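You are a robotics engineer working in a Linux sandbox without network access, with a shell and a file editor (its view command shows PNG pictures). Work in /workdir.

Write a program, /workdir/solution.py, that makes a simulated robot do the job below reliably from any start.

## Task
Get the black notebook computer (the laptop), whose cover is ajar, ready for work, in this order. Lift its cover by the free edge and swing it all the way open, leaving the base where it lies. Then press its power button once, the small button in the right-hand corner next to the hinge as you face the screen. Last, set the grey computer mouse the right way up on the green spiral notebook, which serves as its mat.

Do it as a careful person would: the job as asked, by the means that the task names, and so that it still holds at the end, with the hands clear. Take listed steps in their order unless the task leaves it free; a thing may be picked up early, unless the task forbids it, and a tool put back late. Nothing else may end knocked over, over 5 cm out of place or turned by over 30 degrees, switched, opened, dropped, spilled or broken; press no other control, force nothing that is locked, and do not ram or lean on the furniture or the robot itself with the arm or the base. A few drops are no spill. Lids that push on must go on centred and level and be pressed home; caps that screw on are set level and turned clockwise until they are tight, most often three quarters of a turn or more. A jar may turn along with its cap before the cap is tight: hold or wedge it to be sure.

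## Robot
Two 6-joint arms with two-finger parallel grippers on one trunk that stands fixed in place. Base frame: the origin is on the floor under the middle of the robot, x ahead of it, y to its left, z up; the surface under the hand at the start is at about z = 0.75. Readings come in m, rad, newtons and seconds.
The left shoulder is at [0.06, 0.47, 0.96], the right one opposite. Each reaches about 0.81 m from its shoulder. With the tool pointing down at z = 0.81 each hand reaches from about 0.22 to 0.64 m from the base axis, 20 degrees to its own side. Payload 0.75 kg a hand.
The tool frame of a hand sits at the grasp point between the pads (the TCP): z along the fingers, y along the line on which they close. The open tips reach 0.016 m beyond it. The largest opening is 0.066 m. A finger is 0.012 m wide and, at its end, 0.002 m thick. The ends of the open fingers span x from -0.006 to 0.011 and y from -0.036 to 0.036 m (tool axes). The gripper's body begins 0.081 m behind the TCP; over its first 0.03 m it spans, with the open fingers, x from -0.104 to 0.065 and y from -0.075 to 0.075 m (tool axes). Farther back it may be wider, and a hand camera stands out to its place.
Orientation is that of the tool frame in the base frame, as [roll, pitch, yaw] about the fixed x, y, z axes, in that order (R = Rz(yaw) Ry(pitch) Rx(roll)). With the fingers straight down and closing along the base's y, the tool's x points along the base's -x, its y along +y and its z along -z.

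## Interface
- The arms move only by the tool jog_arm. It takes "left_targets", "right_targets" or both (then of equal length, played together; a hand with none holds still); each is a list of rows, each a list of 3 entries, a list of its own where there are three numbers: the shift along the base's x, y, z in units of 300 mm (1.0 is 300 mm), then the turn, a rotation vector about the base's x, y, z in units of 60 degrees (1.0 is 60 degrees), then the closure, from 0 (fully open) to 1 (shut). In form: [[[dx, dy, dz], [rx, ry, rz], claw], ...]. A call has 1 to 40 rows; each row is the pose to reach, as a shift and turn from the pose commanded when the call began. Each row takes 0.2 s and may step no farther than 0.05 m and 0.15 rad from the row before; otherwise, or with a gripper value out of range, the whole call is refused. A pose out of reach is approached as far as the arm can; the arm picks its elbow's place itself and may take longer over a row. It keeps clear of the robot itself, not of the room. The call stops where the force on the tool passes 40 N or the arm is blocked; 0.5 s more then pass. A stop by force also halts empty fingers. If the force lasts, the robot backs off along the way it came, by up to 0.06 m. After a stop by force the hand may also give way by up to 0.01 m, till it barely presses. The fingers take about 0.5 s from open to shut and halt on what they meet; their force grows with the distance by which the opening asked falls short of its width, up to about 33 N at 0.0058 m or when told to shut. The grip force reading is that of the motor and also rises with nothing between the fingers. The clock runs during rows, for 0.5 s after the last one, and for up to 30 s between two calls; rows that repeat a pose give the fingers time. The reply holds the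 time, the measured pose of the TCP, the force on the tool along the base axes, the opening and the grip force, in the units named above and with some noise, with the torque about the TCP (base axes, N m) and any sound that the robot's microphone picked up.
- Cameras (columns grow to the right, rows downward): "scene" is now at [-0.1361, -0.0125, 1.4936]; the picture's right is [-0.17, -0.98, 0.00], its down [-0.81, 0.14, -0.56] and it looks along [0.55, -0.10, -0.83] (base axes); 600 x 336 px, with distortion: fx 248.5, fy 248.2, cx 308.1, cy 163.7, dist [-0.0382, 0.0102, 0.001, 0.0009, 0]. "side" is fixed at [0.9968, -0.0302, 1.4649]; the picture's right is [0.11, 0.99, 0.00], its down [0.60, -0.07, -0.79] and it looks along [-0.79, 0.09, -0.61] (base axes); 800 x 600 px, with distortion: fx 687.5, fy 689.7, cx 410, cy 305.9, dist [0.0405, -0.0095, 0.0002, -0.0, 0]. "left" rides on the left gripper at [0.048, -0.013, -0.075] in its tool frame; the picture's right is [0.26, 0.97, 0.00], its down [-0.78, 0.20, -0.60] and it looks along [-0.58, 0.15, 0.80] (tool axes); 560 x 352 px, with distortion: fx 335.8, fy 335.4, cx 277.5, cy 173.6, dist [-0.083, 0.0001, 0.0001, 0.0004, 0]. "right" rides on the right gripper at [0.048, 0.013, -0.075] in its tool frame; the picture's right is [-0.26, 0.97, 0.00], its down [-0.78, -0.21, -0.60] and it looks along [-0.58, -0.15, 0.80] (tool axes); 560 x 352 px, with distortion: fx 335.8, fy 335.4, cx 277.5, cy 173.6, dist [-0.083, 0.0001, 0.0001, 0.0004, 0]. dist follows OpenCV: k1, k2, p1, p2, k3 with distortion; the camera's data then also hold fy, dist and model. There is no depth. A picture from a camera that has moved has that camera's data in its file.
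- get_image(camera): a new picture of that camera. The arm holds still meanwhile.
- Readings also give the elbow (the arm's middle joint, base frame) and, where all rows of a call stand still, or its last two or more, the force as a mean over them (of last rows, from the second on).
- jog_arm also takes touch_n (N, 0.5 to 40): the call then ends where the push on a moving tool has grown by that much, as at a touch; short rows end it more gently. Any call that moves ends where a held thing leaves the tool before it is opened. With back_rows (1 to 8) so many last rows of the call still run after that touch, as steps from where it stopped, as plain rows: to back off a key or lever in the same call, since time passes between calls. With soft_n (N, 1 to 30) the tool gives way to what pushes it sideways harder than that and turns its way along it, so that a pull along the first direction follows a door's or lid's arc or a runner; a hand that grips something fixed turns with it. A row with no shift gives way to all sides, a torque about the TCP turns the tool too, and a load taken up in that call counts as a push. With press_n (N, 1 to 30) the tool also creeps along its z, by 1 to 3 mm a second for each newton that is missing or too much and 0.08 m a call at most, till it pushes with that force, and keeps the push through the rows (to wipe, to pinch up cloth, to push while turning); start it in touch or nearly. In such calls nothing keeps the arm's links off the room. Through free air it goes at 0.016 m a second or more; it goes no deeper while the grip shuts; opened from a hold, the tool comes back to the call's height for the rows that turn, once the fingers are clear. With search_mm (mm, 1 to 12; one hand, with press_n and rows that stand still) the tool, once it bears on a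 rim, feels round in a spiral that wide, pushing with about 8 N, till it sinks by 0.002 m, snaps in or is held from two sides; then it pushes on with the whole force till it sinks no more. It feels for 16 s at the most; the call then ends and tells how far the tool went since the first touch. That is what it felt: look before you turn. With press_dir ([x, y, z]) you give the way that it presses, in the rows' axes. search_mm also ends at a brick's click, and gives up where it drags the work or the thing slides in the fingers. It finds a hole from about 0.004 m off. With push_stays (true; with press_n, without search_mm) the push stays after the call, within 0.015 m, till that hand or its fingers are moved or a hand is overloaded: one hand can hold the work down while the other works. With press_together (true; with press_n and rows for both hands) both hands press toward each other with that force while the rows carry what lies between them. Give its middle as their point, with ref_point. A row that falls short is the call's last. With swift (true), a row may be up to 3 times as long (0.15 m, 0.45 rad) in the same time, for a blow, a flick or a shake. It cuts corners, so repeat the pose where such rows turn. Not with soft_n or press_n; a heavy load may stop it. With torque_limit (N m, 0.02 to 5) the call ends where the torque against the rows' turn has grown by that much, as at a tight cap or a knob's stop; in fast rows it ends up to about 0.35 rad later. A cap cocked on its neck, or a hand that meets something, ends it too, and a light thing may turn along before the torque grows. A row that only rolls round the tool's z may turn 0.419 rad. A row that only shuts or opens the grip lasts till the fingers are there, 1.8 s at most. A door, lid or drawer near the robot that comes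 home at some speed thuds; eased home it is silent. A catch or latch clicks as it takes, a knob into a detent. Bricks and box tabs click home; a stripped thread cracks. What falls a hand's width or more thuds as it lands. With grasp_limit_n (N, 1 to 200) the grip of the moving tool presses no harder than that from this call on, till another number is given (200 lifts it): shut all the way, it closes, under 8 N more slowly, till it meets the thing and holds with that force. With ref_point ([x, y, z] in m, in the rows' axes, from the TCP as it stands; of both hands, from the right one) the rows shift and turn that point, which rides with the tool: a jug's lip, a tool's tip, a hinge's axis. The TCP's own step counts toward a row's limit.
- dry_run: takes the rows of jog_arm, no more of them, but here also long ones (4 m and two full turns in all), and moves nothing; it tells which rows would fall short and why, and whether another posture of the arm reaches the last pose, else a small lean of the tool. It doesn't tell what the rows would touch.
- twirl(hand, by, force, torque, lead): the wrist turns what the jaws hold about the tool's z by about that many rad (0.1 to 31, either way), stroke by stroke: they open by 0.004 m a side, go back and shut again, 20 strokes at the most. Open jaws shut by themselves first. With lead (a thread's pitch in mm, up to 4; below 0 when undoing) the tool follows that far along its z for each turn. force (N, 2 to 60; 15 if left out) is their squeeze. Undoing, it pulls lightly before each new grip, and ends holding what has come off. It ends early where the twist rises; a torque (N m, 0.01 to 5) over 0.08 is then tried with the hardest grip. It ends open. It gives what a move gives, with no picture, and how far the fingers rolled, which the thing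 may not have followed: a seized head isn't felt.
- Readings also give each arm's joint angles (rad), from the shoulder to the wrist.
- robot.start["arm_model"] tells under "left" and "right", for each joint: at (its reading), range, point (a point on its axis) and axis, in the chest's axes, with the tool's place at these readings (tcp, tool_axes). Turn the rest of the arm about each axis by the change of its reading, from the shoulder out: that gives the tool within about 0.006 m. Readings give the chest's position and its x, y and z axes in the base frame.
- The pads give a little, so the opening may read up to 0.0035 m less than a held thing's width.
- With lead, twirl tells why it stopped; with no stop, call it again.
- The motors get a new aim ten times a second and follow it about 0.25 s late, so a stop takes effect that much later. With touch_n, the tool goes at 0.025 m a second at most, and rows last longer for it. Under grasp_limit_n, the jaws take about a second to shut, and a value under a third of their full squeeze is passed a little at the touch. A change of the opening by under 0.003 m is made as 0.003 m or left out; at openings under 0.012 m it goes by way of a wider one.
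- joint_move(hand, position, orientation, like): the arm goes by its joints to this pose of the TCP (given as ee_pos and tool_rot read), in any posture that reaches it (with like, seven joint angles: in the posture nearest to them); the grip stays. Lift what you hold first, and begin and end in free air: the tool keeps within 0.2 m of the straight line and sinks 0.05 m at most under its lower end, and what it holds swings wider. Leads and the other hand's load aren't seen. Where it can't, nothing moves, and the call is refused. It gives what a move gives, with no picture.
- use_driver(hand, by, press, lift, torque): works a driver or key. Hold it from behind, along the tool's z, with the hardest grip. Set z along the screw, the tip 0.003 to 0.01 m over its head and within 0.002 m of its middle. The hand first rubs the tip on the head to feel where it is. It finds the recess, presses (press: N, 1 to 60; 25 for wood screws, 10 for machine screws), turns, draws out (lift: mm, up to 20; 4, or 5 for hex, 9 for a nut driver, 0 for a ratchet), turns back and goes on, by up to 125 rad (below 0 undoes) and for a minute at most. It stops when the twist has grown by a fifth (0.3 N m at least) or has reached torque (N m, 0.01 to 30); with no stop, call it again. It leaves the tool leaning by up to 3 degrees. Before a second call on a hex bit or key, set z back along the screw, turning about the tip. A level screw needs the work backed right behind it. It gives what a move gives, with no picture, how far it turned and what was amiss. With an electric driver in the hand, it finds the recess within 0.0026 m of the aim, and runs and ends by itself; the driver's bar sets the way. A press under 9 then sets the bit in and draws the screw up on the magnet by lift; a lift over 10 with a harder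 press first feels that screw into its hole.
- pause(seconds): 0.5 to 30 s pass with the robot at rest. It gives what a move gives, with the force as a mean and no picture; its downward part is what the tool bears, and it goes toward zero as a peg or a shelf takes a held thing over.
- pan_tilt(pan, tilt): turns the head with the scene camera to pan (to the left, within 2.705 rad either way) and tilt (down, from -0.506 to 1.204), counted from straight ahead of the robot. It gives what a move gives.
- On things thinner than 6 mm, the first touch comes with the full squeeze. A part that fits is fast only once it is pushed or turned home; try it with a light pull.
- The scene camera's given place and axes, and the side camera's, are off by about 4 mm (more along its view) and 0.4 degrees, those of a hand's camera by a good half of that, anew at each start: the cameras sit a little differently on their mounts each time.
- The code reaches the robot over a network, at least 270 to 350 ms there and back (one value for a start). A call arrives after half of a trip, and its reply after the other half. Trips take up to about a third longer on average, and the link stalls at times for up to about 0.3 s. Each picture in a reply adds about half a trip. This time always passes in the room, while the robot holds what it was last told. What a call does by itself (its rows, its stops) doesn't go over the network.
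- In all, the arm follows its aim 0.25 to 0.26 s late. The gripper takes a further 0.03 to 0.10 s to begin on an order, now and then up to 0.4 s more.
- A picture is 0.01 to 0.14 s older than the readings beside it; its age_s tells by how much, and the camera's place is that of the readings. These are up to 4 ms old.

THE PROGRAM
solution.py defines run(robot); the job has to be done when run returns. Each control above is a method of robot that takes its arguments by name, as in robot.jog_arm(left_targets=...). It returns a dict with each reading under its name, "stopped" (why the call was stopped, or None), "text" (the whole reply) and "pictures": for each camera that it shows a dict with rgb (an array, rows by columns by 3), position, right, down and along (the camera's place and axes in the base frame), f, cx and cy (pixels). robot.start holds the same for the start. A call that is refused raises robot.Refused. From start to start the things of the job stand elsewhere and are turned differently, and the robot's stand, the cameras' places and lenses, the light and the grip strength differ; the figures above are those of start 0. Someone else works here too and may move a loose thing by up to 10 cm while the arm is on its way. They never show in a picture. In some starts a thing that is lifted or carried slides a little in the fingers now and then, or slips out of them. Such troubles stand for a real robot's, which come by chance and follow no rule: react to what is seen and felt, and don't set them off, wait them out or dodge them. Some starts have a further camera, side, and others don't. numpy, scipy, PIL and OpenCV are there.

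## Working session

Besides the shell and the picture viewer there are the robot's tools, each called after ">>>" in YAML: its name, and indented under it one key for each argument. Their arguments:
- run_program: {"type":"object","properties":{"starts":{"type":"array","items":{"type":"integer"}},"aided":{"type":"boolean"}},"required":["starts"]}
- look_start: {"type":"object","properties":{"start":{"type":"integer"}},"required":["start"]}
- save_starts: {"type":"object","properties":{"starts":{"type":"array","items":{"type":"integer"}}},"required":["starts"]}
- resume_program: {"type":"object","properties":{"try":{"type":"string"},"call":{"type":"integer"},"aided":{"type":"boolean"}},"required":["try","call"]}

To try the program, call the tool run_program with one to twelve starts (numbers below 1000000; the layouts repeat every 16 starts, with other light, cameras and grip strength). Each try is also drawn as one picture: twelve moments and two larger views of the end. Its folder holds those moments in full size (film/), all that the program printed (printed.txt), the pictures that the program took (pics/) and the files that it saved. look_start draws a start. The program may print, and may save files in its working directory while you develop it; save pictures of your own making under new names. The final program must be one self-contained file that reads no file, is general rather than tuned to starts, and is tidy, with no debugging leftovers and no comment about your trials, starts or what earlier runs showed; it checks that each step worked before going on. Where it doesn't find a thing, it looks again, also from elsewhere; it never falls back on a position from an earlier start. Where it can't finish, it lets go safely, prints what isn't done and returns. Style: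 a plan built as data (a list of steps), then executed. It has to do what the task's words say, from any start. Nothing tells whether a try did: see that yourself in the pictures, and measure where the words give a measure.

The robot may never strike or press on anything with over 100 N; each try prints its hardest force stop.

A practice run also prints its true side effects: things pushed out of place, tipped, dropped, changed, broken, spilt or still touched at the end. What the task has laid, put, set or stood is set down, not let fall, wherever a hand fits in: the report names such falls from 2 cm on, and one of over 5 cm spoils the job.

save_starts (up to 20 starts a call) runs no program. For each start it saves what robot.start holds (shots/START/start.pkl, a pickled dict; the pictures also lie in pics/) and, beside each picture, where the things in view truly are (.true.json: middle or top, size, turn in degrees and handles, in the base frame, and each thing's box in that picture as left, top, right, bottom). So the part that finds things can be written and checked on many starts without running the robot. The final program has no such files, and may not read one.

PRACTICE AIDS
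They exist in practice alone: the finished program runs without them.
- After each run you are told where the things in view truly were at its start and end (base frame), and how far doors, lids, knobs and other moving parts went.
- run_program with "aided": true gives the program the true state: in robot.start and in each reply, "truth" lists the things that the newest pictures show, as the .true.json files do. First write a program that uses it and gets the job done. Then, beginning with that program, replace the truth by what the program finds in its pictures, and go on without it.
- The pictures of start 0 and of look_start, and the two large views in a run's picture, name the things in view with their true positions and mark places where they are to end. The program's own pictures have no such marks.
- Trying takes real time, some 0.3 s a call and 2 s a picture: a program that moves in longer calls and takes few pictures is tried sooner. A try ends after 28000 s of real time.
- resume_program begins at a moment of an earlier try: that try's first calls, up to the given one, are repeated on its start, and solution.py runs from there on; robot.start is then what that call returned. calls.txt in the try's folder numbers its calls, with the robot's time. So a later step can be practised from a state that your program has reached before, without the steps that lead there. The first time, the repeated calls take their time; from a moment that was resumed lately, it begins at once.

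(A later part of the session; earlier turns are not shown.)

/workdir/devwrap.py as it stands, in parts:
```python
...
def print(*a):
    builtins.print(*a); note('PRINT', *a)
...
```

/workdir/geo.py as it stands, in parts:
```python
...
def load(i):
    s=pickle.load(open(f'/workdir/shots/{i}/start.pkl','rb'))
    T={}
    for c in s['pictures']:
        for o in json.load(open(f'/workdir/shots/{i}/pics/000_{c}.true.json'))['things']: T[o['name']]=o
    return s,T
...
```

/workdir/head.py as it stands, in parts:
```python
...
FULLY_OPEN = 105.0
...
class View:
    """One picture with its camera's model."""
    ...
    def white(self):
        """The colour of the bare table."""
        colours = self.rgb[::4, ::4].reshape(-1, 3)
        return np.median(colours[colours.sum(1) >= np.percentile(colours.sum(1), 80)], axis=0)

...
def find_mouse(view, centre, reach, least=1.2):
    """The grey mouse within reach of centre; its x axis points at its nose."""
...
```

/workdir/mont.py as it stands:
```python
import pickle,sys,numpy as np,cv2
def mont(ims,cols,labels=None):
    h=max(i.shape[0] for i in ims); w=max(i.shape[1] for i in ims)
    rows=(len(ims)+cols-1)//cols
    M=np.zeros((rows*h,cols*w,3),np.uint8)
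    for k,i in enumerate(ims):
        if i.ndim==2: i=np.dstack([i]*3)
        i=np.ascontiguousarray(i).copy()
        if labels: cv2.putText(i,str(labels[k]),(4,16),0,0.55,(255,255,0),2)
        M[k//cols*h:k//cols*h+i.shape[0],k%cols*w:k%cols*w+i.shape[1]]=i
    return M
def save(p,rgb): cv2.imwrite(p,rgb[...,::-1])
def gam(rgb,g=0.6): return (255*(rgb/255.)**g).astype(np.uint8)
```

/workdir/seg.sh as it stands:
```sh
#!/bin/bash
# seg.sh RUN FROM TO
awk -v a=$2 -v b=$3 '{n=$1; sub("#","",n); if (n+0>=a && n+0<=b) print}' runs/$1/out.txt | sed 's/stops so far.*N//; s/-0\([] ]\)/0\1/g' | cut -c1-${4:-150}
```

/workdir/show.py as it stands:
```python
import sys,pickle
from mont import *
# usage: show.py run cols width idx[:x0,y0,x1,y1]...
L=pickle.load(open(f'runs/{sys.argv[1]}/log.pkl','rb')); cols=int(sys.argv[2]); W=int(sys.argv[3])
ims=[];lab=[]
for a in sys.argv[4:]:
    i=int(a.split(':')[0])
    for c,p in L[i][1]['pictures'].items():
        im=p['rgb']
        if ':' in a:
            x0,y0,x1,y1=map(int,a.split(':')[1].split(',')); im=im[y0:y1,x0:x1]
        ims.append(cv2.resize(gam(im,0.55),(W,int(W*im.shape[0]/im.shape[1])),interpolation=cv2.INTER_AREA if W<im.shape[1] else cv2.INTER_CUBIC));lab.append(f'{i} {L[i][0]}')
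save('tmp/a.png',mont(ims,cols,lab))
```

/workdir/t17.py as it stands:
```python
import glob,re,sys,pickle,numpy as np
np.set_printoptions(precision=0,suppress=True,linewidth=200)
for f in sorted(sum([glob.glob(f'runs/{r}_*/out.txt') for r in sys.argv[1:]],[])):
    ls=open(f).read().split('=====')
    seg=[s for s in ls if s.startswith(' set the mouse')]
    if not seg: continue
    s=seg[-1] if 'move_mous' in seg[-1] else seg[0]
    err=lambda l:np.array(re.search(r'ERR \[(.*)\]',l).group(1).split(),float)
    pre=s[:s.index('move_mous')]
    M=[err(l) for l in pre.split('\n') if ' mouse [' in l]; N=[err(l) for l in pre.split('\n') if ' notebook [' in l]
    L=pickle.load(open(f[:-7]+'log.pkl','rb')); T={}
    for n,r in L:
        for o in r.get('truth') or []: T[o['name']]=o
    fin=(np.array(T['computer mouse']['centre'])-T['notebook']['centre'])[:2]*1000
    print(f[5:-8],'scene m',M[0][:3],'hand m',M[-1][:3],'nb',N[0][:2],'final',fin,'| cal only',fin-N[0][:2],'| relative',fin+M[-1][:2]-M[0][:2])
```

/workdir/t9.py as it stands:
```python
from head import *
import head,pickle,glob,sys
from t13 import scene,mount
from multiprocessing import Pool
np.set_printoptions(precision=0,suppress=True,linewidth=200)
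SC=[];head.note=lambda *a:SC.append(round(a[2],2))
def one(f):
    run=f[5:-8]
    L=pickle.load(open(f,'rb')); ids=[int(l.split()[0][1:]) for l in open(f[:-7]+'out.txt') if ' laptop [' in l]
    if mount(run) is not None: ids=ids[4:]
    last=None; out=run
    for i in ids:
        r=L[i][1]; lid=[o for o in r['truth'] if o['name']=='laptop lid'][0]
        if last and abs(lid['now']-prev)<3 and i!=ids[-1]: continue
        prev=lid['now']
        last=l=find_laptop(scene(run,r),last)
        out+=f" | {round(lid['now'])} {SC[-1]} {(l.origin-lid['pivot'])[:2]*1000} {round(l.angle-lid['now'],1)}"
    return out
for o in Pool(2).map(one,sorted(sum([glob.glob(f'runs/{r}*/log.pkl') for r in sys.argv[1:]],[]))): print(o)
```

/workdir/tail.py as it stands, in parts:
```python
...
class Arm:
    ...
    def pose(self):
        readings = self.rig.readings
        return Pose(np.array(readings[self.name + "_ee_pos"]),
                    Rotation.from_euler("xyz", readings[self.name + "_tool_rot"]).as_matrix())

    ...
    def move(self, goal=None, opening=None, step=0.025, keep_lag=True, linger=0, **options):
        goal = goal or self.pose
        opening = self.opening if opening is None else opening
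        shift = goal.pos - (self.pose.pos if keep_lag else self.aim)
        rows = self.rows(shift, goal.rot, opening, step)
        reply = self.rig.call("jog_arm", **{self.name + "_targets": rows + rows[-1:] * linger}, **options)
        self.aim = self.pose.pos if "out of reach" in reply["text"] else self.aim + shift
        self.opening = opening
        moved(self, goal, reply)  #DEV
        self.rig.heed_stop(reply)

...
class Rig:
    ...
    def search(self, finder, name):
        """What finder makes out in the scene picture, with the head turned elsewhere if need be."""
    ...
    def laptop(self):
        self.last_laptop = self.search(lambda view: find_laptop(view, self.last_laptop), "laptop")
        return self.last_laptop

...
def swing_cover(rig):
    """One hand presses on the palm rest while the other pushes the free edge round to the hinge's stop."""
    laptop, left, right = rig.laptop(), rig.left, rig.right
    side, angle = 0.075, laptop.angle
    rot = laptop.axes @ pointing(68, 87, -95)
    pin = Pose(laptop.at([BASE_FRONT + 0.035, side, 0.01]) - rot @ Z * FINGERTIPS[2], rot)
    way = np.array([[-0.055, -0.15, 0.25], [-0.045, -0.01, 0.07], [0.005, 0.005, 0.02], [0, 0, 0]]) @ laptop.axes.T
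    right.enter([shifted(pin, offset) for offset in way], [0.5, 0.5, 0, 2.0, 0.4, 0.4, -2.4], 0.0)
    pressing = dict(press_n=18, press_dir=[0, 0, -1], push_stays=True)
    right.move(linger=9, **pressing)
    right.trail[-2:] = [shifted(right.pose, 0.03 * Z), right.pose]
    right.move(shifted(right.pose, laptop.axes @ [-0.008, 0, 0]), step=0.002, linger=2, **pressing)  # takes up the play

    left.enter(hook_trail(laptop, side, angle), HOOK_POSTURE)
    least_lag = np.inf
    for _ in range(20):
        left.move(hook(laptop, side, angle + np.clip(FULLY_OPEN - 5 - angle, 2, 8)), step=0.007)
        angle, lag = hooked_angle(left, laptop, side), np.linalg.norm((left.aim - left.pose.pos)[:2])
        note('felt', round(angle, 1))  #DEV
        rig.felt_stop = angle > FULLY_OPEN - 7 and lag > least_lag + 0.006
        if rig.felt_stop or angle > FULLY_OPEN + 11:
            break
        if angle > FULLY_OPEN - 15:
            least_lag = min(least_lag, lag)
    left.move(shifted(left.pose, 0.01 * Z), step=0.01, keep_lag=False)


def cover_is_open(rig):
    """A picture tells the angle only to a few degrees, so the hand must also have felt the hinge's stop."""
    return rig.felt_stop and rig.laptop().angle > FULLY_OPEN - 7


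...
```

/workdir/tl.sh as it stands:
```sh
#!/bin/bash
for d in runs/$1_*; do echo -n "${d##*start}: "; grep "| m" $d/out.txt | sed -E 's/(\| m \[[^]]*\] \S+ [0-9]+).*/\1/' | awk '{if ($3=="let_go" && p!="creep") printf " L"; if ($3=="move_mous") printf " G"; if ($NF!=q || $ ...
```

>>> run_program:
  starts: [140,156,160,161,162,163,164,166]
  aided: true

```text
start 140: the program ran to its end; ended at 312 s after 207 calls; force stops 0; side effects: none; picture: runs/030_start140/film.png
truly, at the start (base frame, m): laptop lid middle [0.332, -0.13, 0.813], turned to 20.0 degrees (shut 0.0, open 105.0); computer mouse middle [0.236, 0.2, 0.769], turned 14.0 degrees; notebook middle [0.409, 0.181, 0.756], turned 89.0 degrees; laptop middle [0.325, -0.13, 0.76], turned 90.0 degrees
truly, at the end (base frame, m): laptop lid middle [0.476, -0.136, 0.887], turned to 105.0 degrees (shut 0.0, open 105.0); laptop power button middle [0.422, -0.294, 0.766], slid to -0.0 (shut 0.0, open 0.002); computer mouse middle [0.407, 0.19, 0.782], turned 14.0 degrees; notebook middle [0.409, 0.181, 0.756], turned 89.0 degrees; Menu key middle [0.478, 0.466, 0.772], slid to -0.0 (shut 0.0, open 0.004); right Ctrl key middle [0.477, 0.443, 0.772], slid to -0.0 (shut 0.0, open 0.004); Fn key middle [0.479, 0.49, 0.772], slid to -0.0 (shut 0.0, open 0.004); Left key middle [0.477, 0.417, 0.772], slid to -0.0 (shut 0.0, open 0.004); right Alt key middle [0.479, 0.513, 0.772], slid to -0.0 (shut 0.0, open 0.004); Down key middle [0.476, 0.398, 0.772], slid to -0.0 (shut 0.0, open 0.004); right Shift key middle [0.496, 0.456, 0.772], slid to -0.0 (shut 0.0, open 0.004); Right key middle [0.476, 0.38, 0.772], slid to -0.0 (shut 0.0, open 0.004); dot key middle [0.498,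 0.51, 0.772], slid to -0.0 (shut 0.0, open 0.004); comma key middle [0.498, 0.529, 0.772], slid to -0.0 (shut 0.0, open 0.004); Up key middle [0.495, 0.398, 0.772], slid to -0.0 (shut 0.0, open 0.004); number pad 0 key middle [0.475, 0.347, 0.772], slid to -0.0 (shut 0.0, open 0.004)
truly, parts that move: laptop lid turns from 0 (shut) to 105 (open) degrees: 20 at the start, 19.8 to 105 on the way, 105 at the end; Menu key slides from 0 (shut) to 4 (open) mm: -0 at the start, -0 to -0 on the way, -0 at the end; right Ctrl key slides from 0 (shut) to 4 (open) mm: -0 at the start, -0 to -0 on the way, -0 at the end; Fn key slides from 0 (shut) to 4 (open) mm: -0 at the start, -0 to -0 on the way, -0 at the end; right Alt key slides from 0 (shut) to 4 (open) mm: -0 at the start, -0 to -0 on the way, -0 at the end; Right key slides from 0 (shut) to 4 (open) mm: -0 at the start, -0 to -0 on the way, -0 at the end; right Shift key slides from 0 (shut) to 4 (open) mm: -0 at the start, -0 to -0 on the way, -0 at the end; number pad 0 key slides from 0 (shut) to 4 (open) mm: -0 at the start, -0 to -0 on the way, -0 at the end
All steps are done.

start 156: the program ran to its end; ended at 307 s after 208 calls; force stops 0; side effects: none; picture: runs/030_start156/film.png
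truly, at the start (base frame, m): laptop lid middle [0.332, -0.13, 0.812], turned to 19.8 degrees (shut 0.0, open 105.0); computer mouse middle [0.236, 0.2, 0.769], turned 14.0 degrees; notebook middle [0.409, 0.181, 0.756], turned 89.0 degrees; laptop middle [0.325, -0.13, 0.76], turned 90.0 degrees
truly, at the end (base frame, m): laptop lid middle [0.472, -0.129, 0.887], turned to 105.0 degrees (shut 0.0, open 105.0); laptop power button middle [0.421, -0.288, 0.766], slid to -0.0 (shut 0.0, open 0.002); computer mouse middle [0.412, 0.183, 0.782], turned 18.0 degrees; notebook middle [0.409, 0.181, 0.756], turned 89.0 degrees; right Ctrl key middle [0.477, 0.443, 0.772], slid to -0.0 (shut 0.0, open 0.004); Left key middle [0.477, 0.417, 0.772], slid to -0.0 (shut 0.0, open 0.004); Down key middle [0.476, 0.398, 0.772], slid to -0.0 (shut 0.0, open 0.004); Right key middle [0.476, 0.38, 0.772], slid to -0.0 (shut 0.0, open 0.004); right Shift key middle [0.496, 0.456, 0.772], slid to -0.0 (shut 0.0, open 0.004); Up key middle [0.495, 0.398, 0.772], slid to -0.0 (shut 0.0, open 0.004); number pad 0 key middle [0.475, 0.347, 0.772], slid to -0.0 (shut 0.0, open 0.004); Space key middle [0.481, 0.583, 0.772], slid to -0.0 (shut 0.0, open 0.004); Enter key middle [0.515, 0.451, 0.772], slid to -0.0 (shut 0.0, open 0.004); number pad 1 key middle [0.494, 0.356, 0.772], slid to -0.0 (shut 0.0, open 0.004); number pad dot key middle [0.474, 0.319, 0.772], slid to -0.0 (shut 0.0, open 0.004); number pad 2 key middle [0.493, 0.337, 0.772], slid to -0.0 (shut 0.0, open 0.004)
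truly, parts that move: laptop lid turns from 0 (shut) to 105 (open) degrees: 19.8 at the start, 19.5 to 105 on the way, 105 at the end; Menu key slides from 0 (shut) to 4 (open) mm: -0 at the start, -0 to -0 on the way, -0 at the end; right Ctrl key slides from 0 (shut) to 4 (open) mm: -0 at the start, -0 to -0 on the way, -0 at the end; Fn key slides from 0 (shut) to 4 (open) mm: -0 at the start, -0 to -0 on the way, -0 at the end; Left key slides from 0 (shut) to 4 (open) mm: -0 at the start, -0 to -0 on the way, -0 at the end; right Alt key slides from 0 (shut) to 4 (open) mm: -0 at the start, -0 to -0 on the way, -0 at the end; Down key slides from 0 (shut) to 4 (open) mm: -0 at the start, -0 to -0 on the way, -0 at the end; Right key slides from 0 (shut) to 4 (open) mm: -0 at the start, -0 to -0 on the way, -0 at the end
All steps are done.

start 160: the program ran to its end; ended at 315 s after 204 calls; force stops 0; side effects: none; picture: runs/030_start160/film.png
truly, at the start (base frame, m): laptop lid middle [0.382, -0.03, 0.813], turned to 20.0 degrees (shut 0.0, open 105.0); computer mouse middle [0.28, 0.32, 0.769], turned 12.0 degrees; notebook middle [0.445, 0.27, 0.756], turned -90.0 degrees; laptop middle [0.375, -0.03, 0.76], turned 90.0 degrees
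truly, at the end (base frame, m): laptop lid middle [0.52, -0.033, 0.887], turned to 105.0 degrees (shut 0.0, open 105.0); laptop power button middle [0.466, -0.191, 0.766], slid to -0.0 (shut 0.0, open 0.002); computer mouse middle [0.446, 0.261, 0.782], turned 13.0 degrees; notebook middle [0.445, 0.27, 0.756], turned -90.0 degrees; Right key middle [0.526, 0.48, 0.772], slid to -0.0 (shut 0.0, open 0.004); number pad 0 key middle [0.525, 0.447, 0.772], slid to -0.0 (shut 0.0, open 0.004); Down key middle [0.526, 0.498, 0.772], slid to -0.0 (shut 0.0, open 0.004); number pad dot key middle [0.524, 0.419, 0.772], slid to -0.0 (shut 0.0, open 0.004); Left key middle [0.527, 0.517, 0.772], slid to -0.0 (shut 0.0, open 0.004); right Ctrl key middle [0.528, 0.543, 0.772], slid to -0.0 (shut 0.0, open 0.004); number pad 1 key middle [0.544, 0.456, 0.772], slid to -0.0 (shut 0.0, open 0.004); number pad Enter key middle [0.533, 0.4, 0.772], slid to -0.0 (shut 0.0, open 0.004); number pad 2 key middle [0.543, 0.437, 0.772], slid to -0.0 (shut 0.0, open 0.004); Up key middle [0.545, 0.498, 0.772], slid to -0.0 (shut 0.0, open 0.004); Menu key middle [0.528, 0.566, 0.772], slid to -0.0 (shut 0.0, open 0.004); number pad 3 key middle [0.543, 0.418, 0.772], slid to -0.0 (shut 0.0, open 0.004)
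truly, parts that move: laptop lid turns from 0 (shut) to 105 (open) degrees: 20 at the start, 19.8 to 105 on the way, 105 at the end; Right key slides from 0 (shut) to 4 (open) mm: -0 at the start, -0 to -0 on the way, -0 at the end; number pad 0 key slides from 0 (shut) to 4 (open) mm: -0 at the start, -0 to -0 on the way, -0 at the end; Down key slides from 0 (shut) to 4 (open) mm: -0 at the start, -0 to -0 on the way, -0 at the end; number pad dot key slides from 0 (shut) to 4 (open) mm: -0 at the start, -0 to -0 on the way, -0 at the end; Left key slides from 0 (shut) to 4 (open) mm: -0 at the start, -0 to -0 on the way, -0 at the end; right Ctrl key slides from 0 (shut) to 4 (open) mm: -0 at the start, -0 to -0 on the way, -0 at the end; number pad Enter key slides from 0 (shut) to 4 (open) mm: -0 at the start, -0 to -0 on the way, -0 at the end
All steps are done.

start 161: the program ran to its end; ended at 334 s after 206 calls; force stops 0; side effects: none; picture: runs/030_start161/film.png
truly, at the start (base frame, m): laptop lid middle [0.382, -0.13, 0.813], turned to 19.9 degrees (shut 0.0, open 105.0); computer mouse middle [0.293, 0.272, 0.769], turned 3.0 degrees; notebook middle [0.445, 0.17, 0.756], turned -90.0 degrees; laptop middle [0.375, -0.13, 0.76], turned 90.0 degrees
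truly, at the end (base frame, m): laptop lid middle [0.523, -0.123, 0.887], turned to 105.0 degrees (shut 0.0, open 105.0); laptop power button middle [0.473, -0.283, 0.766], slid to -0.0 (shut 0.0, open 0.002); computer mouse middle [0.441, 0.164, 0.782], turned 4.0 degrees; notebook middle [0.445, 0.17, 0.756], turned -90.0 degrees; Menu key middle [0.528, 0.466, 0.772], slid to -0.0 (shut 0.0, open 0.004); right Ctrl key middle [0.527, 0.443, 0.772], slid to -0.0 (shut 0.0, open 0.004); Fn key middle [0.529, 0.49, 0.772], slid to -0.0 (shut 0.0, open 0.004); Left key middle [0.527, 0.417, 0.772], slid to -0.0 (shut 0.0, open 0.004); right Alt key middle [0.529, 0.513, 0.772], slid to -0.0 (shut 0.0, open 0.004); Down key middle [0.526, 0.398, 0.772], slid to -0.0 (shut 0.0, open 0.004); Right key middle [0.526, 0.38, 0.772], slid to -0.0 (shut 0.0, open 0.004); right Shift key middle [0.546, 0.456, 0.772], slid to -0.0 (shut 0.0, open 0.004); slash key middle [0.547, 0.491, 0.772], slid to -0.0 (shut 0.0, open 0.004); dot key middle [0.548, 0.51, 0.772], slid to -0.0 (shut 0.0, open 0.004); Up key middle [0.545, 0.398, 0.772], slid to -0.0 (shut 0.0, open 0.004); comma key middle [0.548, 0.529, 0.772], slid to -0.0 (shut 0.0, open 0.004)
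truly, parts that move: laptop lid turns from 0 (shut) to 105 (open) degrees: 19.9 at the start, 19.6 to 105 on the way, 105 at the end; Menu key slides from 0 (shut) to 4 (open) mm: -0 at the start, -0 to -0 on the way, -0 at the end; right Ctrl key slides from 0 (shut) to 4 (open) mm: -0 at the start, -0 to -0 on the way, -0 at the end; Fn key slides from 0 (shut) to 4 (open) mm: -0 at the start, -0 to -0 on the way, -0 at the end; Left key slides from 0 (shut) to 4 (open) mm: -0 at the start, -0 to -0 on the way, -0 at the end; Down key slides from 0 (shut) to 4 (open) mm: -0 at the start, -0 to -0 on the way, -0 at the end; Right key slides from 0 (shut) to 4 (open) mm: -0 at the start, -0 to -0 on the way, -0 at the end; right Shift key slides from 0 (shut) to 4 (open) mm: -0 at the start, -0 to -0 on the way, -0 at the end
All steps are done.

start 162: the program ran to its end; ended at 297 s after 193 calls; force stops 0; side effects: none; picture: runs/030_start162/film.png
truly, at the start (base frame, m): laptop lid middle [0.382, -0.03, 0.812], turned to 19.8 degrees (shut 0.0, open 105.0); computer mouse middle [0.282, 0.36, 0.769], turned 9.0 degrees; notebook middle [0.445, 0.27, 0.756], turned -90.0 degrees; laptop middle [0.375, -0.03, 0.76], turned 90.0 degrees
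truly, at the end (base frame, m): laptop lid middle [0.522, -0.028, 0.887], turned to 105.0 degrees (shut 0.0, open 105.0); computer mouse middle [0.446, 0.263, 0.782], turned 9.0 degrees; notebook middle [0.445, 0.27, 0.756], turned -90.0 degrees; number pad 0 key middle [0.525, 0.447, 0.772], slid to -0.0 (shut 0.0, open 0.004); Down key middle [0.526, 0.498, 0.772], slid to -0.0 (shut 0.0, open 0.004); number pad dot key middle [0.524, 0.419, 0.772], slid to -0.0 (shut 0.0, open 0.004); Left key middle [0.527, 0.517, 0.772], slid to -0.0 (shut 0.0, open 0.004); right Ctrl key middle [0.528, 0.543, 0.772], slid to -0.0 (shut 0.0, open 0.004); number pad Enter key middle [0.533, 0.4, 0.772], slid to -0.0 (shut 0.0, open 0.004); Menu key middle [0.528, 0.566, 0.772], slid to -0.0 (shut 0.0, open 0.004); Fn key middle [0.529, 0.589, 0.772], slid to -0.0 (shut 0.0, open 0.004); right Shift key middle [0.547, 0.556, 0.772], slid to -0.0 (shut 0.0, open 0.004); right Alt key middle [0.529, 0.613, 0.772], slid to -0.0 (shut 0.0, open 0.004); Enter key middle [0.565, 0.551, 0.772], slid to -0.0 (shut 0.0, open 0.004); number pad plus key middle [0.57, 0.399, 0.772], slid to -0.0 (shut 0.0, open 0.004); number pad 8 key middle [0.581, 0.436, 0.772], slid to -0.0 (shut 0.0, open 0.004)
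truly, parts that move: laptop lid turns from 0 (shut) to 105 (open) degrees: 19.8 at the start, 19.6 to 105 on the way, 105 at the end; Right key slides from 0 (shut) to 4 (open) mm: -0 at the start, -0 to -0 on the way, -0 at the end; number pad 0 key slides from 0 (shut) to 4 (open) mm: -0 at the start, -0 to -0 on the way, -0 at the end; number pad dot key slides from 0 (shut) to 4 (open) mm: -0 at the start, -0 to -0 on the way, -0 at the end; number pad Enter key slides from 0 (shut) to 4 (open) mm: -0 at the start, -0 to -0 on the way, -0 at the end; number pad 1 key slides from 0 (shut) to 4 (open) mm: -0 at the start, -0 to -0 on the way, -0 at the end; number pad 2 key slides from 0 (shut) to 4 (open) mm: -0 at the start, -0 to -0 on the way, -0 at the end; Up key slides from 0 (shut) to 4 (open) mm: -0 at the start, -0 to -0 on the way, -0 at the end
All steps are done.

start 163: the program ran to its end; ended at 315 s after 204 calls; force stops 0; side effects: none; picture: runs/030_start163/film.png
truly, at the start (base frame, m): laptop lid middle [0.382, -0.13, 0.813], turned to 19.9 degrees (shut 0.0, open 105.0); computer mouse middle [0.275, 0.165, 0.769], turned 0.0 degrees; notebook middle [0.445, 0.17, 0.756], turned -90.0 degrees; laptop middle [0.375, -0.13, 0.76], turned 90.0 degrees
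truly, at the end (base frame, m): laptop lid middle [0.522, -0.129, 0.887], turned to 105.0 degrees (shut 0.0, open 105.0); laptop power button middle [0.471, -0.288, 0.766], slid to -0.0 (shut 0.0, open 0.002); computer mouse middle [0.446, 0.161, 0.782], turned 2.0 degrees; notebook middle [0.445, 0.17, 0.756], turned -90.0 degrees; Menu key middle [0.528, 0.466, 0.772], slid to -0.0 (shut 0.0, open 0.004); right Ctrl key middle [0.527, 0.443, 0.772], slid to -0.0 (shut 0.0, open 0.004); Fn key middle [0.529, 0.49, 0.772], slid to -0.0 (shut 0.0, open 0.004); Left key middle [0.527, 0.417, 0.772], slid to -0.0 (shut 0.0, open 0.004); right Alt key middle [0.529, 0.513, 0.772], slid to -0.0 (shut 0.0, open 0.004); Down key middle [0.526, 0.398, 0.772], slid to -0.0 (shut 0.0, open 0.004); Right key middle [0.526, 0.38, 0.772], slid to -0.0 (shut 0.0, open 0.004); right Shift key middle [0.546, 0.456, 0.772], slid to -0.0 (shut 0.0, open 0.004); slash key middle [0.547, 0.491, 0.772], slid to -0.0 (shut 0.0, open 0.004); dot key middle [0.548, 0.51, 0.772], slid to -0.0 (shut 0.0, open 0.004); Up key middle [0.545, 0.398, 0.772], slid to -0.0 (shut 0.0, open 0.004); comma key middle [0.548, 0.529, 0.772], slid to -0.0 (shut 0.0, open 0.004)
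truly, parts that move: laptop lid turns from 0 (shut) to 105 (open) degrees: 19.9 at the start, 19.7 to 105 on the way, 105 at the end; Menu key slides from 0 (shut) to 4 (open) mm: -0 at the start, -0 to -0 on the way, -0 at the end; right Ctrl key slides from 0 (shut) to 4 (open) mm: -0 at the start, -0 to -0 on the way, -0 at the end; Fn key slides from 0 (shut) to 4 (open) mm: -0 at the start, -0 to -0 on the way, -0 at the end; Left key slides from 0 (shut) to 4 (open) mm: -0 at the start, -0 to -0 on the way, -0 at the end; right Alt key slides from 0 (shut) to 4 (open) mm: -0 at the start, -0 to -0 on the way, -0 at the end; Down key slides from 0 (shut) to 4 (open) mm: -0 at the start, -0 to -0 on the way, -0 at the end; Right key slides from 0 (shut) to 4 (open) mm: -0 at the start, -0 to -0 on the way, -0 at the end
All steps are done.

start 164: the program ran to its end; ended at 314 s after 212 calls; force stops 0; side effects: none; picture: runs/030_start164/film.png
truly, at the start (base frame, m): laptop lid middle [0.432, -0.13, 0.813], turned to 19.9 degrees (shut 0.0, open 105.0); computer mouse middle [0.332, 0.226, 0.769], turned 171.0 degrees; notebook middle [0.495, 0.17, 0.756], turned -90.0 degrees; laptop middle [0.425, -0.13, 0.76], turned 90.0 degrees
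truly, at the end (base frame, m): laptop lid middle [0.572, -0.129, 0.887], turned to 105.0 degrees (shut 0.0, open 105.0); computer mouse middle [0.491, 0.159, 0.782], turned 174.0 degrees; notebook middle [0.495, 0.17, 0.756], turned -90.0 degrees; Menu key middle [0.578, 0.466, 0.772], slid to -0.0 (shut 0.0, open 0.004); right Ctrl key middle [0.577, 0.443, 0.772], slid to -0.0 (shut 0.0, open 0.004); Fn key middle [0.579, 0.489, 0.772], slid to -0.0 (shut 0.0, open 0.004); Left key middle [0.577, 0.417, 0.772], slid to -0.0 (shut 0.0, open 0.004); right Alt key middle [0.579, 0.513, 0.772], slid to -0.0 (shut 0.0, open 0.004); Down key middle [0.576, 0.398, 0.772], slid to -0.0 (shut 0.0, open 0.004); Right key middle [0.576, 0.38, 0.772], slid to -0.0 (shut 0.0, open 0.004); right Shift key middle [0.597, 0.456, 0.772], slid to -0.0 (shut 0.0, open 0.004); slash key middle [0.597, 0.491, 0.772], slid to -0.0 (shut 0.0, open 0.004); number pad 0 key middle [0.575, 0.347, 0.772], slid to -0.0 (shut 0.0, open 0.004); dot key middle [0.598, 0.51, 0.772], slid to -0.0 (shut 0.0, open 0.004); Up key middle [0.595, 0.398, 0.772], slid to -0.0 (shut 0.0, open 0.004); Space key middle [0.581, 0.583, 0.772], slid to -0.0 (shut 0.0, open 0.004)
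truly, parts that move: laptop lid turns from 0 (shut) to 105 (open) degrees: 19.9 at the start, 19.6 to 105 on the way, 105 at the end; Menu key slides from 0 (shut) to 4 (open) mm: -0 at the start, -0 to -0 on the way, -0 at the end; right Ctrl key slides from 0 (shut) to 4 (open) mm: -0 at the start, -0 to -0 on the way, -0 at the end; Fn key slides from 0 (shut) to 4 (open) mm: -0 at the start, -0 to -0 on the way, -0 at the end; Left key slides from 0 (shut) to 4 (open) mm: -0 at the start, -0 to -0 on the way, -0 at the end; right Alt key slides from 0 (shut) to 4 (open) mm: -0 at the start, -0 to -0 on the way, -0 at the end; Down key slides from 0 (shut) to 4 (open) mm: -0 at the start, -0 to -0 on the way, -0 at the end; Right key slides from 0 (shut) to 4 (open) mm: -0 at the start, -0 to -0 on the way, -0 at the end
All steps are done.

start 166: the program ran to its end; ended at 320 s after 204 calls; force stops 0; side effects: none; picture: runs/030_start166/film.png
truly, at the start (base frame, m): laptop lid middle [0.382, -0.08, 0.813], turned to 20.0 degrees (shut 0.0, open 105.0); computer mouse middle [0.279, 0.207, 0.769], turned 0.0 degrees; notebook middle [0.445, 0.22, 0.756], turned -90.0 degrees; laptop middle [0.375, -0.08, 0.76], turned 90.0 degrees
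truly, at the end (base frame, m): laptop lid middle [0.526, -0.083, 0.887], turned to 105.0 degrees (shut 0.0, open 105.0); laptop power button middle [0.472, -0.241, 0.766], slid to -0.0 (shut 0.0, open 0.002); computer mouse middle [0.447, 0.213, 0.782], turned 1.0 degrees; notebook middle [0.445, 0.22, 0.756], turned -90.0 degrees; Left key middle [0.527, 0.467, 0.772], slid to -0.0 (shut 0.0, open 0.004); Down key middle [0.526, 0.448, 0.772], slid to -0.0 (shut 0.0, open 0.004); right Ctrl key middle [0.527, 0.493, 0.772], slid to -0.0 (shut 0.0, open 0.004); Right key middle [0.526, 0.43, 0.772], slid to -0.0 (shut 0.0, open 0.004); Menu key middle [0.528, 0.516, 0.772], slid to -0.0 (shut 0.0, open 0.004); number pad 0 key middle [0.525, 0.397, 0.772], slid to -0.0 (shut 0.0, open 0.004); Fn key middle [0.529, 0.539, 0.772], slid to -0.0 (shut 0.0, open 0.004); Up key middle [0.545, 0.448, 0.772], slid to -0.0 (shut 0.0, open 0.004); number pad dot key middle [0.524, 0.369, 0.772], slid to -0.0 (shut 0.0, open 0.004); right Alt key middle [0.529, 0.563, 0.772], slid to -0.0 (shut 0.0, open 0.004); right Shift key middle [0.547, 0.506, 0.772], slid to -0.0 (shut 0.0, open 0.004); number pad 1 key middle [0.544, 0.406, 0.772], slid to -0.0 (shut 0.0, open 0.004)
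truly, parts that move: laptop lid turns from 0 (shut) to 105 (open) degrees: 20 at the start, 19.8 to 105 on the way, 105 at the end; Left key slides from 0 (shut) to 4 (open) mm: -0 at the start, -0 to -0 on the way, -0 at the end; Down key slides from 0 (shut) to 4 (open) mm: -0 at the start, -0 to -0 on the way, -0 at the end; right Ctrl key slides from 0 (shut) to 4 (open) mm: -0 at the start, -0 to -0 on the way, -0 at the end; Right key slides from 0 (shut) to 4 (open) mm: -0 at the start, -0 to -0 on the way, -0 at the end; Menu key slides from 0 (shut) to 4 (open) mm: -0 at the start, -0 to -0 on the way, -0 at the end; number pad 0 key slides from 0 (shut) to 4 (open) mm: -0 at the start, -0 to -0 on the way, -0 at the end; Fn key slides from 0 (shut) to 4 (open) mm: -0 at the start, -0 to -0 on the way, -0 at the end
All steps are done.
```

```bash
cd /workdir && python3 sm.py 030 | cut -c1-150; ./tl.sh 030; python3 t17.py 029 030
```

```text
## 030_start140 lift 19 54.2 [8 -6] -1.7 F 25; swin 10 105.0 [14 -6] -4.0 F 33; end 105.0 [2 -6] -0.0 Fmax 33 66 l swing_c
  lap 0.234 btn 0.85 blue 0.52 mouse 0.82 1.37 1.86 1.2 1.43 0.84 0.84 1.83 lean 0 tilt max 1 end 0 zmax 35
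   24 l enter [230 -104 864] e [-7 -1 4] 1 lag [0 0 0  row 4 (row 4: the arm would meet the robot's body; short by 0.004 m and 0.0 rad)
   110 r bear_down  F [-9 -4 14] heard: click
## 030_start156 lift 15 57.3 [1 -2] -0.6 F 22; swin 9 105.0 [4 1] -1.7 F 26; end 105.0 [-3 0] 1.1 Fmax 28 58 r swing_c
  lap 0.238 btn 0.94 blue 0.5 mouse 0.78 1.93 2.19 1.94 1.6 2.09 lean 16 tilt max 2 end 0 zmax 40
   24 l enter [229 -105 864] e [-11 -2 6] 1 lag [0 0   row 4 (row 4: the arm would meet the robot's body; short by 0.009 m and 0.0 rad)
   106 r bear_down  F [-6 -6 11] heard: click
## 030_start160 lift 17 53.7 [6 -3] -1.1 F 23; swin 12 105.0 [16 -4] -3.4 F 35; end 105.0 [-3 -3] -0.0 Fmax 35 146 l bear_d
  lap 0.282 btn 0.91 blue 0.51 mouse 0.84 1.82 2.46 2.36 2.1 2.11 lean 0 tilt max 1 end 0 zmax 38
   111 r bear_down  F [-9 -8 13] heard: click
## 030_start161 lift 21 57.6 [1 6] -0.0 F 29; swin 10 105.0 [2 6] -1.1 F 32; end 105.0 [-2 6] 1.1 Fmax 32 71 l swing_c
  lap 0.255 btn 0.84 blue 0.5 mouse 0.88 1.76 2.35 1.98 1.57 2.15 lean 0 tilt max 4 end 0 zmax 36
   114 r bear_down  F [-9 -5 8] heard: click
## 030_start162 lift 15 55.5 [1 0] -0.0 F 21; swin 10 105.0 [4 2] -1.1 F 26; end 105.0 [-1 1] 2.3 Fmax 27 138 l bear_d
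  lap 0.248 btn 0.9 blue 0.59 mouse 0.88 1.32 2.27 1.84 1.49 1.78 lean 0 tilt max 1 end 0 zmax 37
   104 r bear_down  F [-2 -3 7] heard: click
## 030_start163 lift 19 54.3 [1 -1] -0.0 F 22; swin 11 105.0 [6 1] -1.7 F 33; end 105.0 [-3 1] 1.1 Fmax 33 76 l swing_c
  lap 0.259 btn 0.87 blue 0.49 mouse 0.85 1.54 2.21 1.8 1.43 1.76 lean 0 tilt max 4 end 0 zmax 39
   112 r bear_down  F [-10 -4 13] heard: click
## 030_start164 lift 19 56.6 [2 -1] -0.0 F 36; swin 11 105.0 [5 0] -1.1 F 36; end 105.0 [-1 0] 1.7 Fmax 36 73 l swing_c
  lap 0.244 btn 0.86 blue 0.49 mouse 1.15 1.59 2.26 1.91 2.01 1.84 1.67 lean 0 tilt max 11 end 0 zmax 41
   79 l swing_cov [602 -59 1018] e [-2 0 -13] 2 lag [  row 4 (row 4: the arm is stretched; short by 0.009 m and 0.0 rad)
   115 r bear_down  F [-10 -7 10] heard: click
## 030_start166 lift 21 56.0 [7 -4] -1.1 F 29; swin 11 105.0 [13 -4] -3.4 F 33; end 105.0 [2 -3] -0.0 Fmax 33 72 l swing_c
  lap 0.271 btn 0.95 blue 0.48 mouse 0.7 2.01 2.32 1.93 1.6 2.11 lean 0 tilt max 1 end 0 zmax 38
   113 r bear_down  F [-7 -5 7] heard: click
140:  G010101 L00
156:  G1012101 L0100
160:  G0101 L00
161:  G01242 L00
162:  G0101010101 L00
163:  G010210143 L00
164:  G989(11)9 L0200
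166:  G01010101 L00
029_start104 scene m [-2. -3.  6.] hand m [ 0. -4.  1.] nb [-5. -2.] final [-4. -3.] | cal only [ 1. -1.] | relative [-2. -4.]
029_start108 scene m [-3. -6.  6.] hand m [ 0. -3. -2.] nb [-3.  0.] final [2. 2.] | cal only [5. 2.] | relative [6. 5.]
029_start124 scene m [-1. -6.  6.] hand m [-3.  2. -8.] nb [ 3. -0.] final [ 5. -2.] | cal only [ 2. -2.] | relative [2. 6.]
029_start125 scene m [-0. -6.  5.] hand m [4. 2. 0.] nb [-2. -3.] final [-6. -3.] | cal only [-4. -0.] | relative [-2.  4.]
029_start141 scene m [ 1. -5.  6.] hand m [5. 2. 1.] nb [-1. -2.] final [-5. -2.] | cal only [-4.  0.] | relative [-0.  5.]
030_start140 scene m [ 0. -2.  6.] hand m [ 1. -6.  1.] nb [-2.  3.] final [-2.  9.] | cal only [-0.  6.] | relative [-2.  4.]
030_start156 scene m [ 3. -2.  6.] hand m [-3.  2. -7.] nb [2. 2.] final [3. 2.] | cal only [ 1. -0.] | relative [-3.  6.]
030_start160 scene m [ -1. -10.   6.] hand m [-3.  0. -1.] nb [ 2. -9.] final [ 1. -9.] | cal only [-1.  0.] | relative [-1.  1.]
030_start161 scene m [-4. -1.  6.] hand m [ 0.  1. -2.] nb [-5. -3.] final [-4. -6.] | cal only [ 1. -3.] | relative [ 1. -4.]
030_start162 scene m [-5. -9.  6.] hand m [-0. -4. -1.] nb [-3. -8.] final [ 1. -7.] | cal only [4. 1.] | relative [ 6. -2.]
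030_start163 scene m [ 2. -2.  6.] hand m [-0. -1. -2.] nb [ 1. -3.] final [ 1. -9.] | cal only [ 0. -6.] | relative [-1. -8.]
030_start164 scene m [ 4. -3.  6.] hand m [ 1.  3. -2.] nb [-1. -6.] final [ -4. -11.] | cal only [-3. -5.] | relative [-7. -5.]
030_start166 scene m [-2. -5.  6.] hand m [-2. -2. -4.] nb [-1. -6.] final [ 2. -7.] | cal only [ 3. -1.] | relative [ 2. -3.]
```

```bash
cd /workdir && ./seg.sh 030_start164 72 81 130; sed -i 's/^SCENE_OFFSET = .*/SCENE_OFFSET = 0.006 * Z  # of the head'"'"'s camera, whichever way it looks/' head.py; python3 t9.py 029 030
```

```text
72 l swing_cov [526 -52 1031] e [-1 -2 5] 1 lag [17 12 22] F [-23 19 -5] w 66 | lid 83.0 [4 0 0] -1.1 R [354 -53 783] [1 -4 22]
   #72 felt 81.1
73 l swing_cov [557 -50 1037] e [3 -1 8] 1 lag [14 12 14] F [-25 26 -5] w 66 | lid 91.8 [4 0 0] -1.1 R [354 -52 783] [1 -4 23]
   #73 felt 89.9
74 l swing_cov [587 -49 1027] e [1 1 0] 0 lag [13 11 13] F [-24 22 -1] w 66 | lid 100.2 [4 0 0] -1.1 R [354 -52 783] [2 -5 23]
   #74 felt 98.2
75 l swing_cov [594 -51 1027] e [0 -1 2] 0 lag [13 12 12] F [-24 24 -2] w 66 | lid 102.1 [4 0 0] -1.1 R [354 -52 783] [2 -3 24]
   #75 felt 100.1
76 l swing_cov [601 -51 1025] e [1 0 0] 0 lag [13 12 11] F [-22 23 -2] w 66 | lid 104.2 [4 0 0] -1.1 R [354 -52 783] [2 -5 23]
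   #76 felt 102.3
77 l swing_cov [604 -54 1026] e [-4 -3 4] 0 lag [16 15 8] F [-21 17 2] w 66 | lid 105.0 [4 0 0] -1.1 R [354 -52 783] [2 -4 22]
   #77 felt 103.1
78 l swing_cov [604 -59 1021] e [-7 -8 -1] 1 lag [23 24 9] F [-10 -5 6] w 66 | lid 105.0 [5 0 0] -1.1 R [356 -51 783] [4 -2 20]
   #78 felt 103.5
79 l swing_cov [602 -59 1018] e [-2 0 -13] 2 lag [0 0 0] F [-5 5 4] w 66 | lid 105.0 [5 0 0] -1.1 R [356 -51 783] [2 -4 26] left h
80 l reach [595 -46 997] e [8 4 -27] 3 lag [-8 -4 27] F [21 -28 -1] w 66 | lid 105.0 [5 0 0] -1.1 R [356 -51 783] [1 -6 26]
81 l reach [588 -48 1021] e [2 2 -3] 0 lag [-10 -6 31] F [14 -17 -3] w 66 | lid 105.0 [5 0 0] -1.1 R [356 -51 783] [1 -5 23]
029_start104 | 20 0.29 [-2.  0.] 0.5 | 52 0.35 [1. 1.] -0.4 | 105 0.38 [0. 0.] 0.2 | 105 0.35 [0. 0.] 0.1
029_start108 | 20 0.26 [-2.  3.] 0.6 | 56 0.28 [1. 3.] -0.4 | 105 0.31 [4. 2.] -0.9 | 105 0.27 [4. 2.] -0.7
029_start124 | 20 0.27 [2. 2.] 0.7 | 56 0.32 [3. 2.] -0.1 | 105 0.33 [8. 1.] -0.6 | 105 0.29 [9. 1.] -0.9
029_start125 | 20 0.26 [-1. -2.] 0.6 | 52 0.3 [ 7. -1.] -1.4 | 105 0.27 [ 4. -2.] -0.5 | 105 0.24 [ 2. -2.] -0.1
029_start140 | 20 0.27 [-1.  3.] 0.8 | 54 0.28 [14.  4.] -2.5 | 105 0.3 [5. 2.] -0.7 | 105 0.3 [4. 3.] -1.1
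029_start141 | 20 0.27 [ 1. -0.] 0.8 | 54 0.32 [3. 1.] -0.3 | 105 0.33 [5. 1.] -0.4 | 105 0.29 [4. 1.] -0.2
030_start140 | 20 0.26 [-2.  3.] 0.7 | 54 0.29 [16.  4.] -3.1 | 105 0.3 [8. 2.] -1.8 | 105 0.29 [7. 2.] -1.5
030_start156 | 20 0.28 [3. 2.] 0.6 | 57 0.32 [6. 2.] -0.4 | 105 0.35 [9. 2.] -0.1 | 105 0.31 [9. 2.] 0.0
030_start160 | 20 0.3 [ 5. -4.] 0.3 | 54 0.35 [ 4. -4.] -0.4 | 105 0.33 [ 4. -3.] 2.5 | 105 0.31 [ 4. -3.] 2.6
030_start161 | 20 0.3 [-2.  4.] 0.6 | 58 0.35 [0. 4.] -0.5 | 105 0.35 [1. 3.] -0.2 | 105 0.32 [1. 3.] 0.3
030_start162 | 20 0.29 [-2. -2.] 0.7 | 55 0.32 [-0. -2.] -0.4 | 105 0.36 [ 1. -1.] 0.2 | 105 0.34 [ 1. -1.] 0.3
030_start163 | 20 0.3 [1. 2.] 0.7 | 54 0.32 [3. 3.] -0.2 | 105 0.35 [4. 1.] 0.9 | 105 0.31 [4. 1.] 0.8
030_start164 | 20 0.3 [ 2. -1.] 0.6 | 56 0.34 [ 5. -0.] -0.5 | 105 0.39 [ 6. -1.] 1.2 | 105 0.36 [ 6. -1.] 1.2
030_start166 | 20 0.3 [-1. -1.] 0.6 | 56 0.36 [ 1. -1.] -0.4 | 105 0.34 [ 2. -2.] 1.5 | 105 0.31 [ 0. -2.] 2.0
```

```bash
cd /workdir && python3 - <<'E'
s=open('tail.py').read()
s=s.replace('''        shift = goal.pos - (self.pose.pos if keep_lag else self.aim)
''','''        start = self.pose.pos
        shift = goal.pos - (start if keep_lag else self.aim)
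''')
s=s.replace('''self.aim = self.pose.pos if "out of reach" in reply["text"] else self.aim + shift''','''self.aim = self.aim + (self.pose.pos - start if "out of reach" in reply["text"] else shift)''')
s=s.replace('''    side, angle = 0.075, laptop.angle
''','''    side, angle = np.clip(laptop.origin[0] - laptop.origin[1] - 0.565, 0.075, 0.14), laptop.angle
''')
s=s.replace('''    """A picture tells the angle only to a few degrees, so the hand must also have felt the hinge's stop."""
    return rig.felt_stop and rig.laptop().angle > FULLY_OPEN - 7''','''    """A picture tells the angle only to a few degrees; the feel of the hinge's stop makes up for that."""
    return rig.laptop().angle > FULLY_OPEN - (6 if rig.felt_stop else 0.5)''')
open('tail.py','w').write(s)
E
sed -i 's/^SCENE_OFFSET = 0.006/SCENE_OFFSET = 0.005/' head.py
./seg.sh 030_start140 122 150 150 | sed 's/ lag \[[^]]*\]//'
```

```text
   #122 notebook [407.2 183.8 -0.2] 1354 ERR [-1.8 2.8 0.8]
   #123 mouse [236.5 198.4 755.7 104.2] 1.37 ERR [0.5 -1.6 5.7 0.2]
124 l hover [237 200 1020] e [1 2 0] 1 F [1 1 6] w 66 | m [236 200 769] 14.0 0
125 l hover [235 197 882] e [-1 -1 1] 0 F [1 0 7] w 66 | m [236 200 769] 14.0 0
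   #126 camera [0.6 -4.4 0.5]
   #126 mouse [238.1 195.6 748.6 102.8] 1.86 ERR [2.1 -4.4 -1.4 -1.2]
   #130 lean 12
131 l straddle_ [259 172 825] e [-1 2 -4] 0 F [-7 10 1] w 66 | m [248 137 769] 13.0 0
   #132 mouse [248.4 131.4 752.9 101.3] 1.2 ERR [0.4 -5.6 2.9 -1.7]
   #133 lean 0
134 l straddle_ [253 107 828] e [-1 2 -1] 1 F [-6 12 3] w 66 | m [248 137 769] 13.0 0
   #135 mouse [247.7 134.2 746.9 101.2] 1.43 ERR [-0.3 -2.8 -3.1 -1.8]
   #137 lean 4
138 l straddle_ [255 119 806] e [1 -4 3] 1 F [0 -2 6] w 66 | m [248 137 769] 13.0 0
   #139 mouse [248.7 130.8 750.7 103.3] 0.84 ERR [0.7 -6.2 0.7 0.3]
   #139 mouse [248.6 130.8 750.6 103.3] 0.84 ERR [0.6 -6.2 0.6 0.3]
   #140 lean 0
141 l creep [251 128 796] e [-1 2 -7] 1 F [4 -6 0] w 66 | m [248 137 769] 13.0 0
142 l creep [248 139 792] e [0 3 -6] 1 F [8 -12 -6] w 66 | m [248 137 769] 13.0 0
143 l bear_down [247 139 788] e [0 0 2] 0 F [6 -10 -4] w 66 | m [248 137 769] 13.0 0
144 l bear_down [247 138 788] e [0 -2 6] 1 F [0 -1 1] w 66 | m [248 137 769] 13.0 0
145 l bear_down [248 135 786] e [1 -3 4] 1 F [0 -2 5] w 66 | m [248 137 769] 13.0 0
146 l bear_down [248 135 783] e [1 0 1] 0 F [1 -3 5] w 66 | m [248 137 769] 14.0 0
147 l bear_down [246 137 778] e [0 -2 0] 1 F [0 -2 4] w 66 | m [248 137 769] 14.0 0
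148 l bear_down [246 141 772] e [-1 2 -1] 0 F [-4 4 3] w 66 | m [248 137 769] 14.0 0
149 l bear_down [245 142 767] e [-1 3 0] 1 F [-3 7 6] w 66 | m [248 137 769] 14.0 0
150 l bear_down [246 142 766] e [-1 2 3] 1 F [-10 16 18] w 65 | m [248 137 769] 14.0 0
```

```bash
cd /workdir && grep ' mouse \[' runs/029_start125/out.txt | tail -4 | head -2; python3 show.py 030_start140 2 560 135 139; cat > t18.py <<'E'
from head import *
import head,pickle,sys,re
np.set_printoptions(precision=2,suppress=True,linewidth=200)
for a in sys.argv[1:]:
    run,i=a.split(':'); L=pickle.load(open(f'runs/{run}/log.pkl','rb')); r=L[int(i)][1]
    out=open(f'runs/{run}/out.txt').read()
    cam=[np.array(m.group(2).split(),float)/1000 for m in re.finditer(r'#(\d+) camera \[(.*?)\]',out) if int(m.group(1))<=int(i)][-1]
    v=View(r['pictures']['left']); v.position-=Rotation.from_euler('xyz',r['left_tool_rot']).as_matrix()@cam
    pose=np.array(re.search(rf'#{i} mouse \[(.*?)\]',out).group(1).split(),float)/[1000,1000,1000,1]
    head.DBG=0; find_mouse(v,pose[:3],0.12); head.DBG=1
    print(a,round(head.FINE(pose),2),head.TERMS,'white',v.white())
E
python3 t18.py 030_start140:135 030_start140:139 030_start140:132
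```

```text
   #164 mouse [249.9 155.3 749.4 85.5] 1.62 ERR [4.9 5.3 -0.6 -4.5]
   #168 mouse [249.1 151.6 750.6 87.8] 1.03 ERR [4.1 1.6 0.6 -2.2]Traceback (most recent call last):
  File "/workdir/t18.py", line 8, in <module>
    v=View(r['pictures']['left']); v.position-=Rotation.from_euler('xyz',r['left_tool_rot']).as_matrix()@cam
                                                                         ~^^^^^^^^^^^^^^^^^
KeyError: 'left_tool_rot'
```

View /workdir/tmp/a.png

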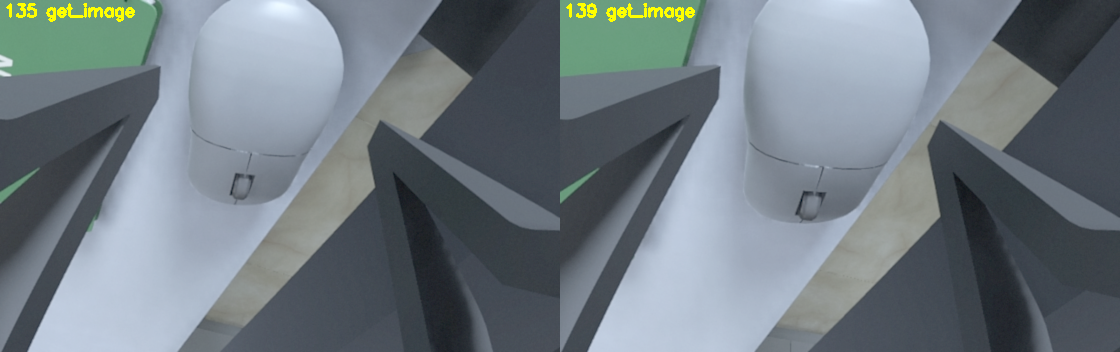

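```bash
cd /workdir && for f in runs/02[569]_* runs/030_*; do a=$(grep -m1 ' mouse \[' $f/out.txt | sed 's/.*mouse//; s/ERR.*//'); b=$(grep -m1 ' notebook \[' $f/out.txt | sed 's/.*notebook//; s/\].*/]/'); echo "$a $b"; done | sort -k5 -r | head -8
```

```text
 [638 150.3 756 105.7] 1.57   [507.6 212.6 -3.8]
 [300.6 241 755.9 308.9] 1.34   [439.7 273.8 0.3]
 [312.1 249.8 756 300.1] 1.19   [449.2 171.8 0.3]
 [356.6 216.5 756 306.7] 1.15   [495.4 164 1.5]
 [317.6 147.4 756 89] 1.14   [436.8 216.6 1]
 [301.6 206.9 755.8 308.8] 1.13   [440.3 207.4 180]
 [632.7 318.4 756.2 158.5] 1.1   [471.2 199.7 1.2]
 [309 225.7 756 315.7] 1.08   [448.9 238.1 6.8]
```

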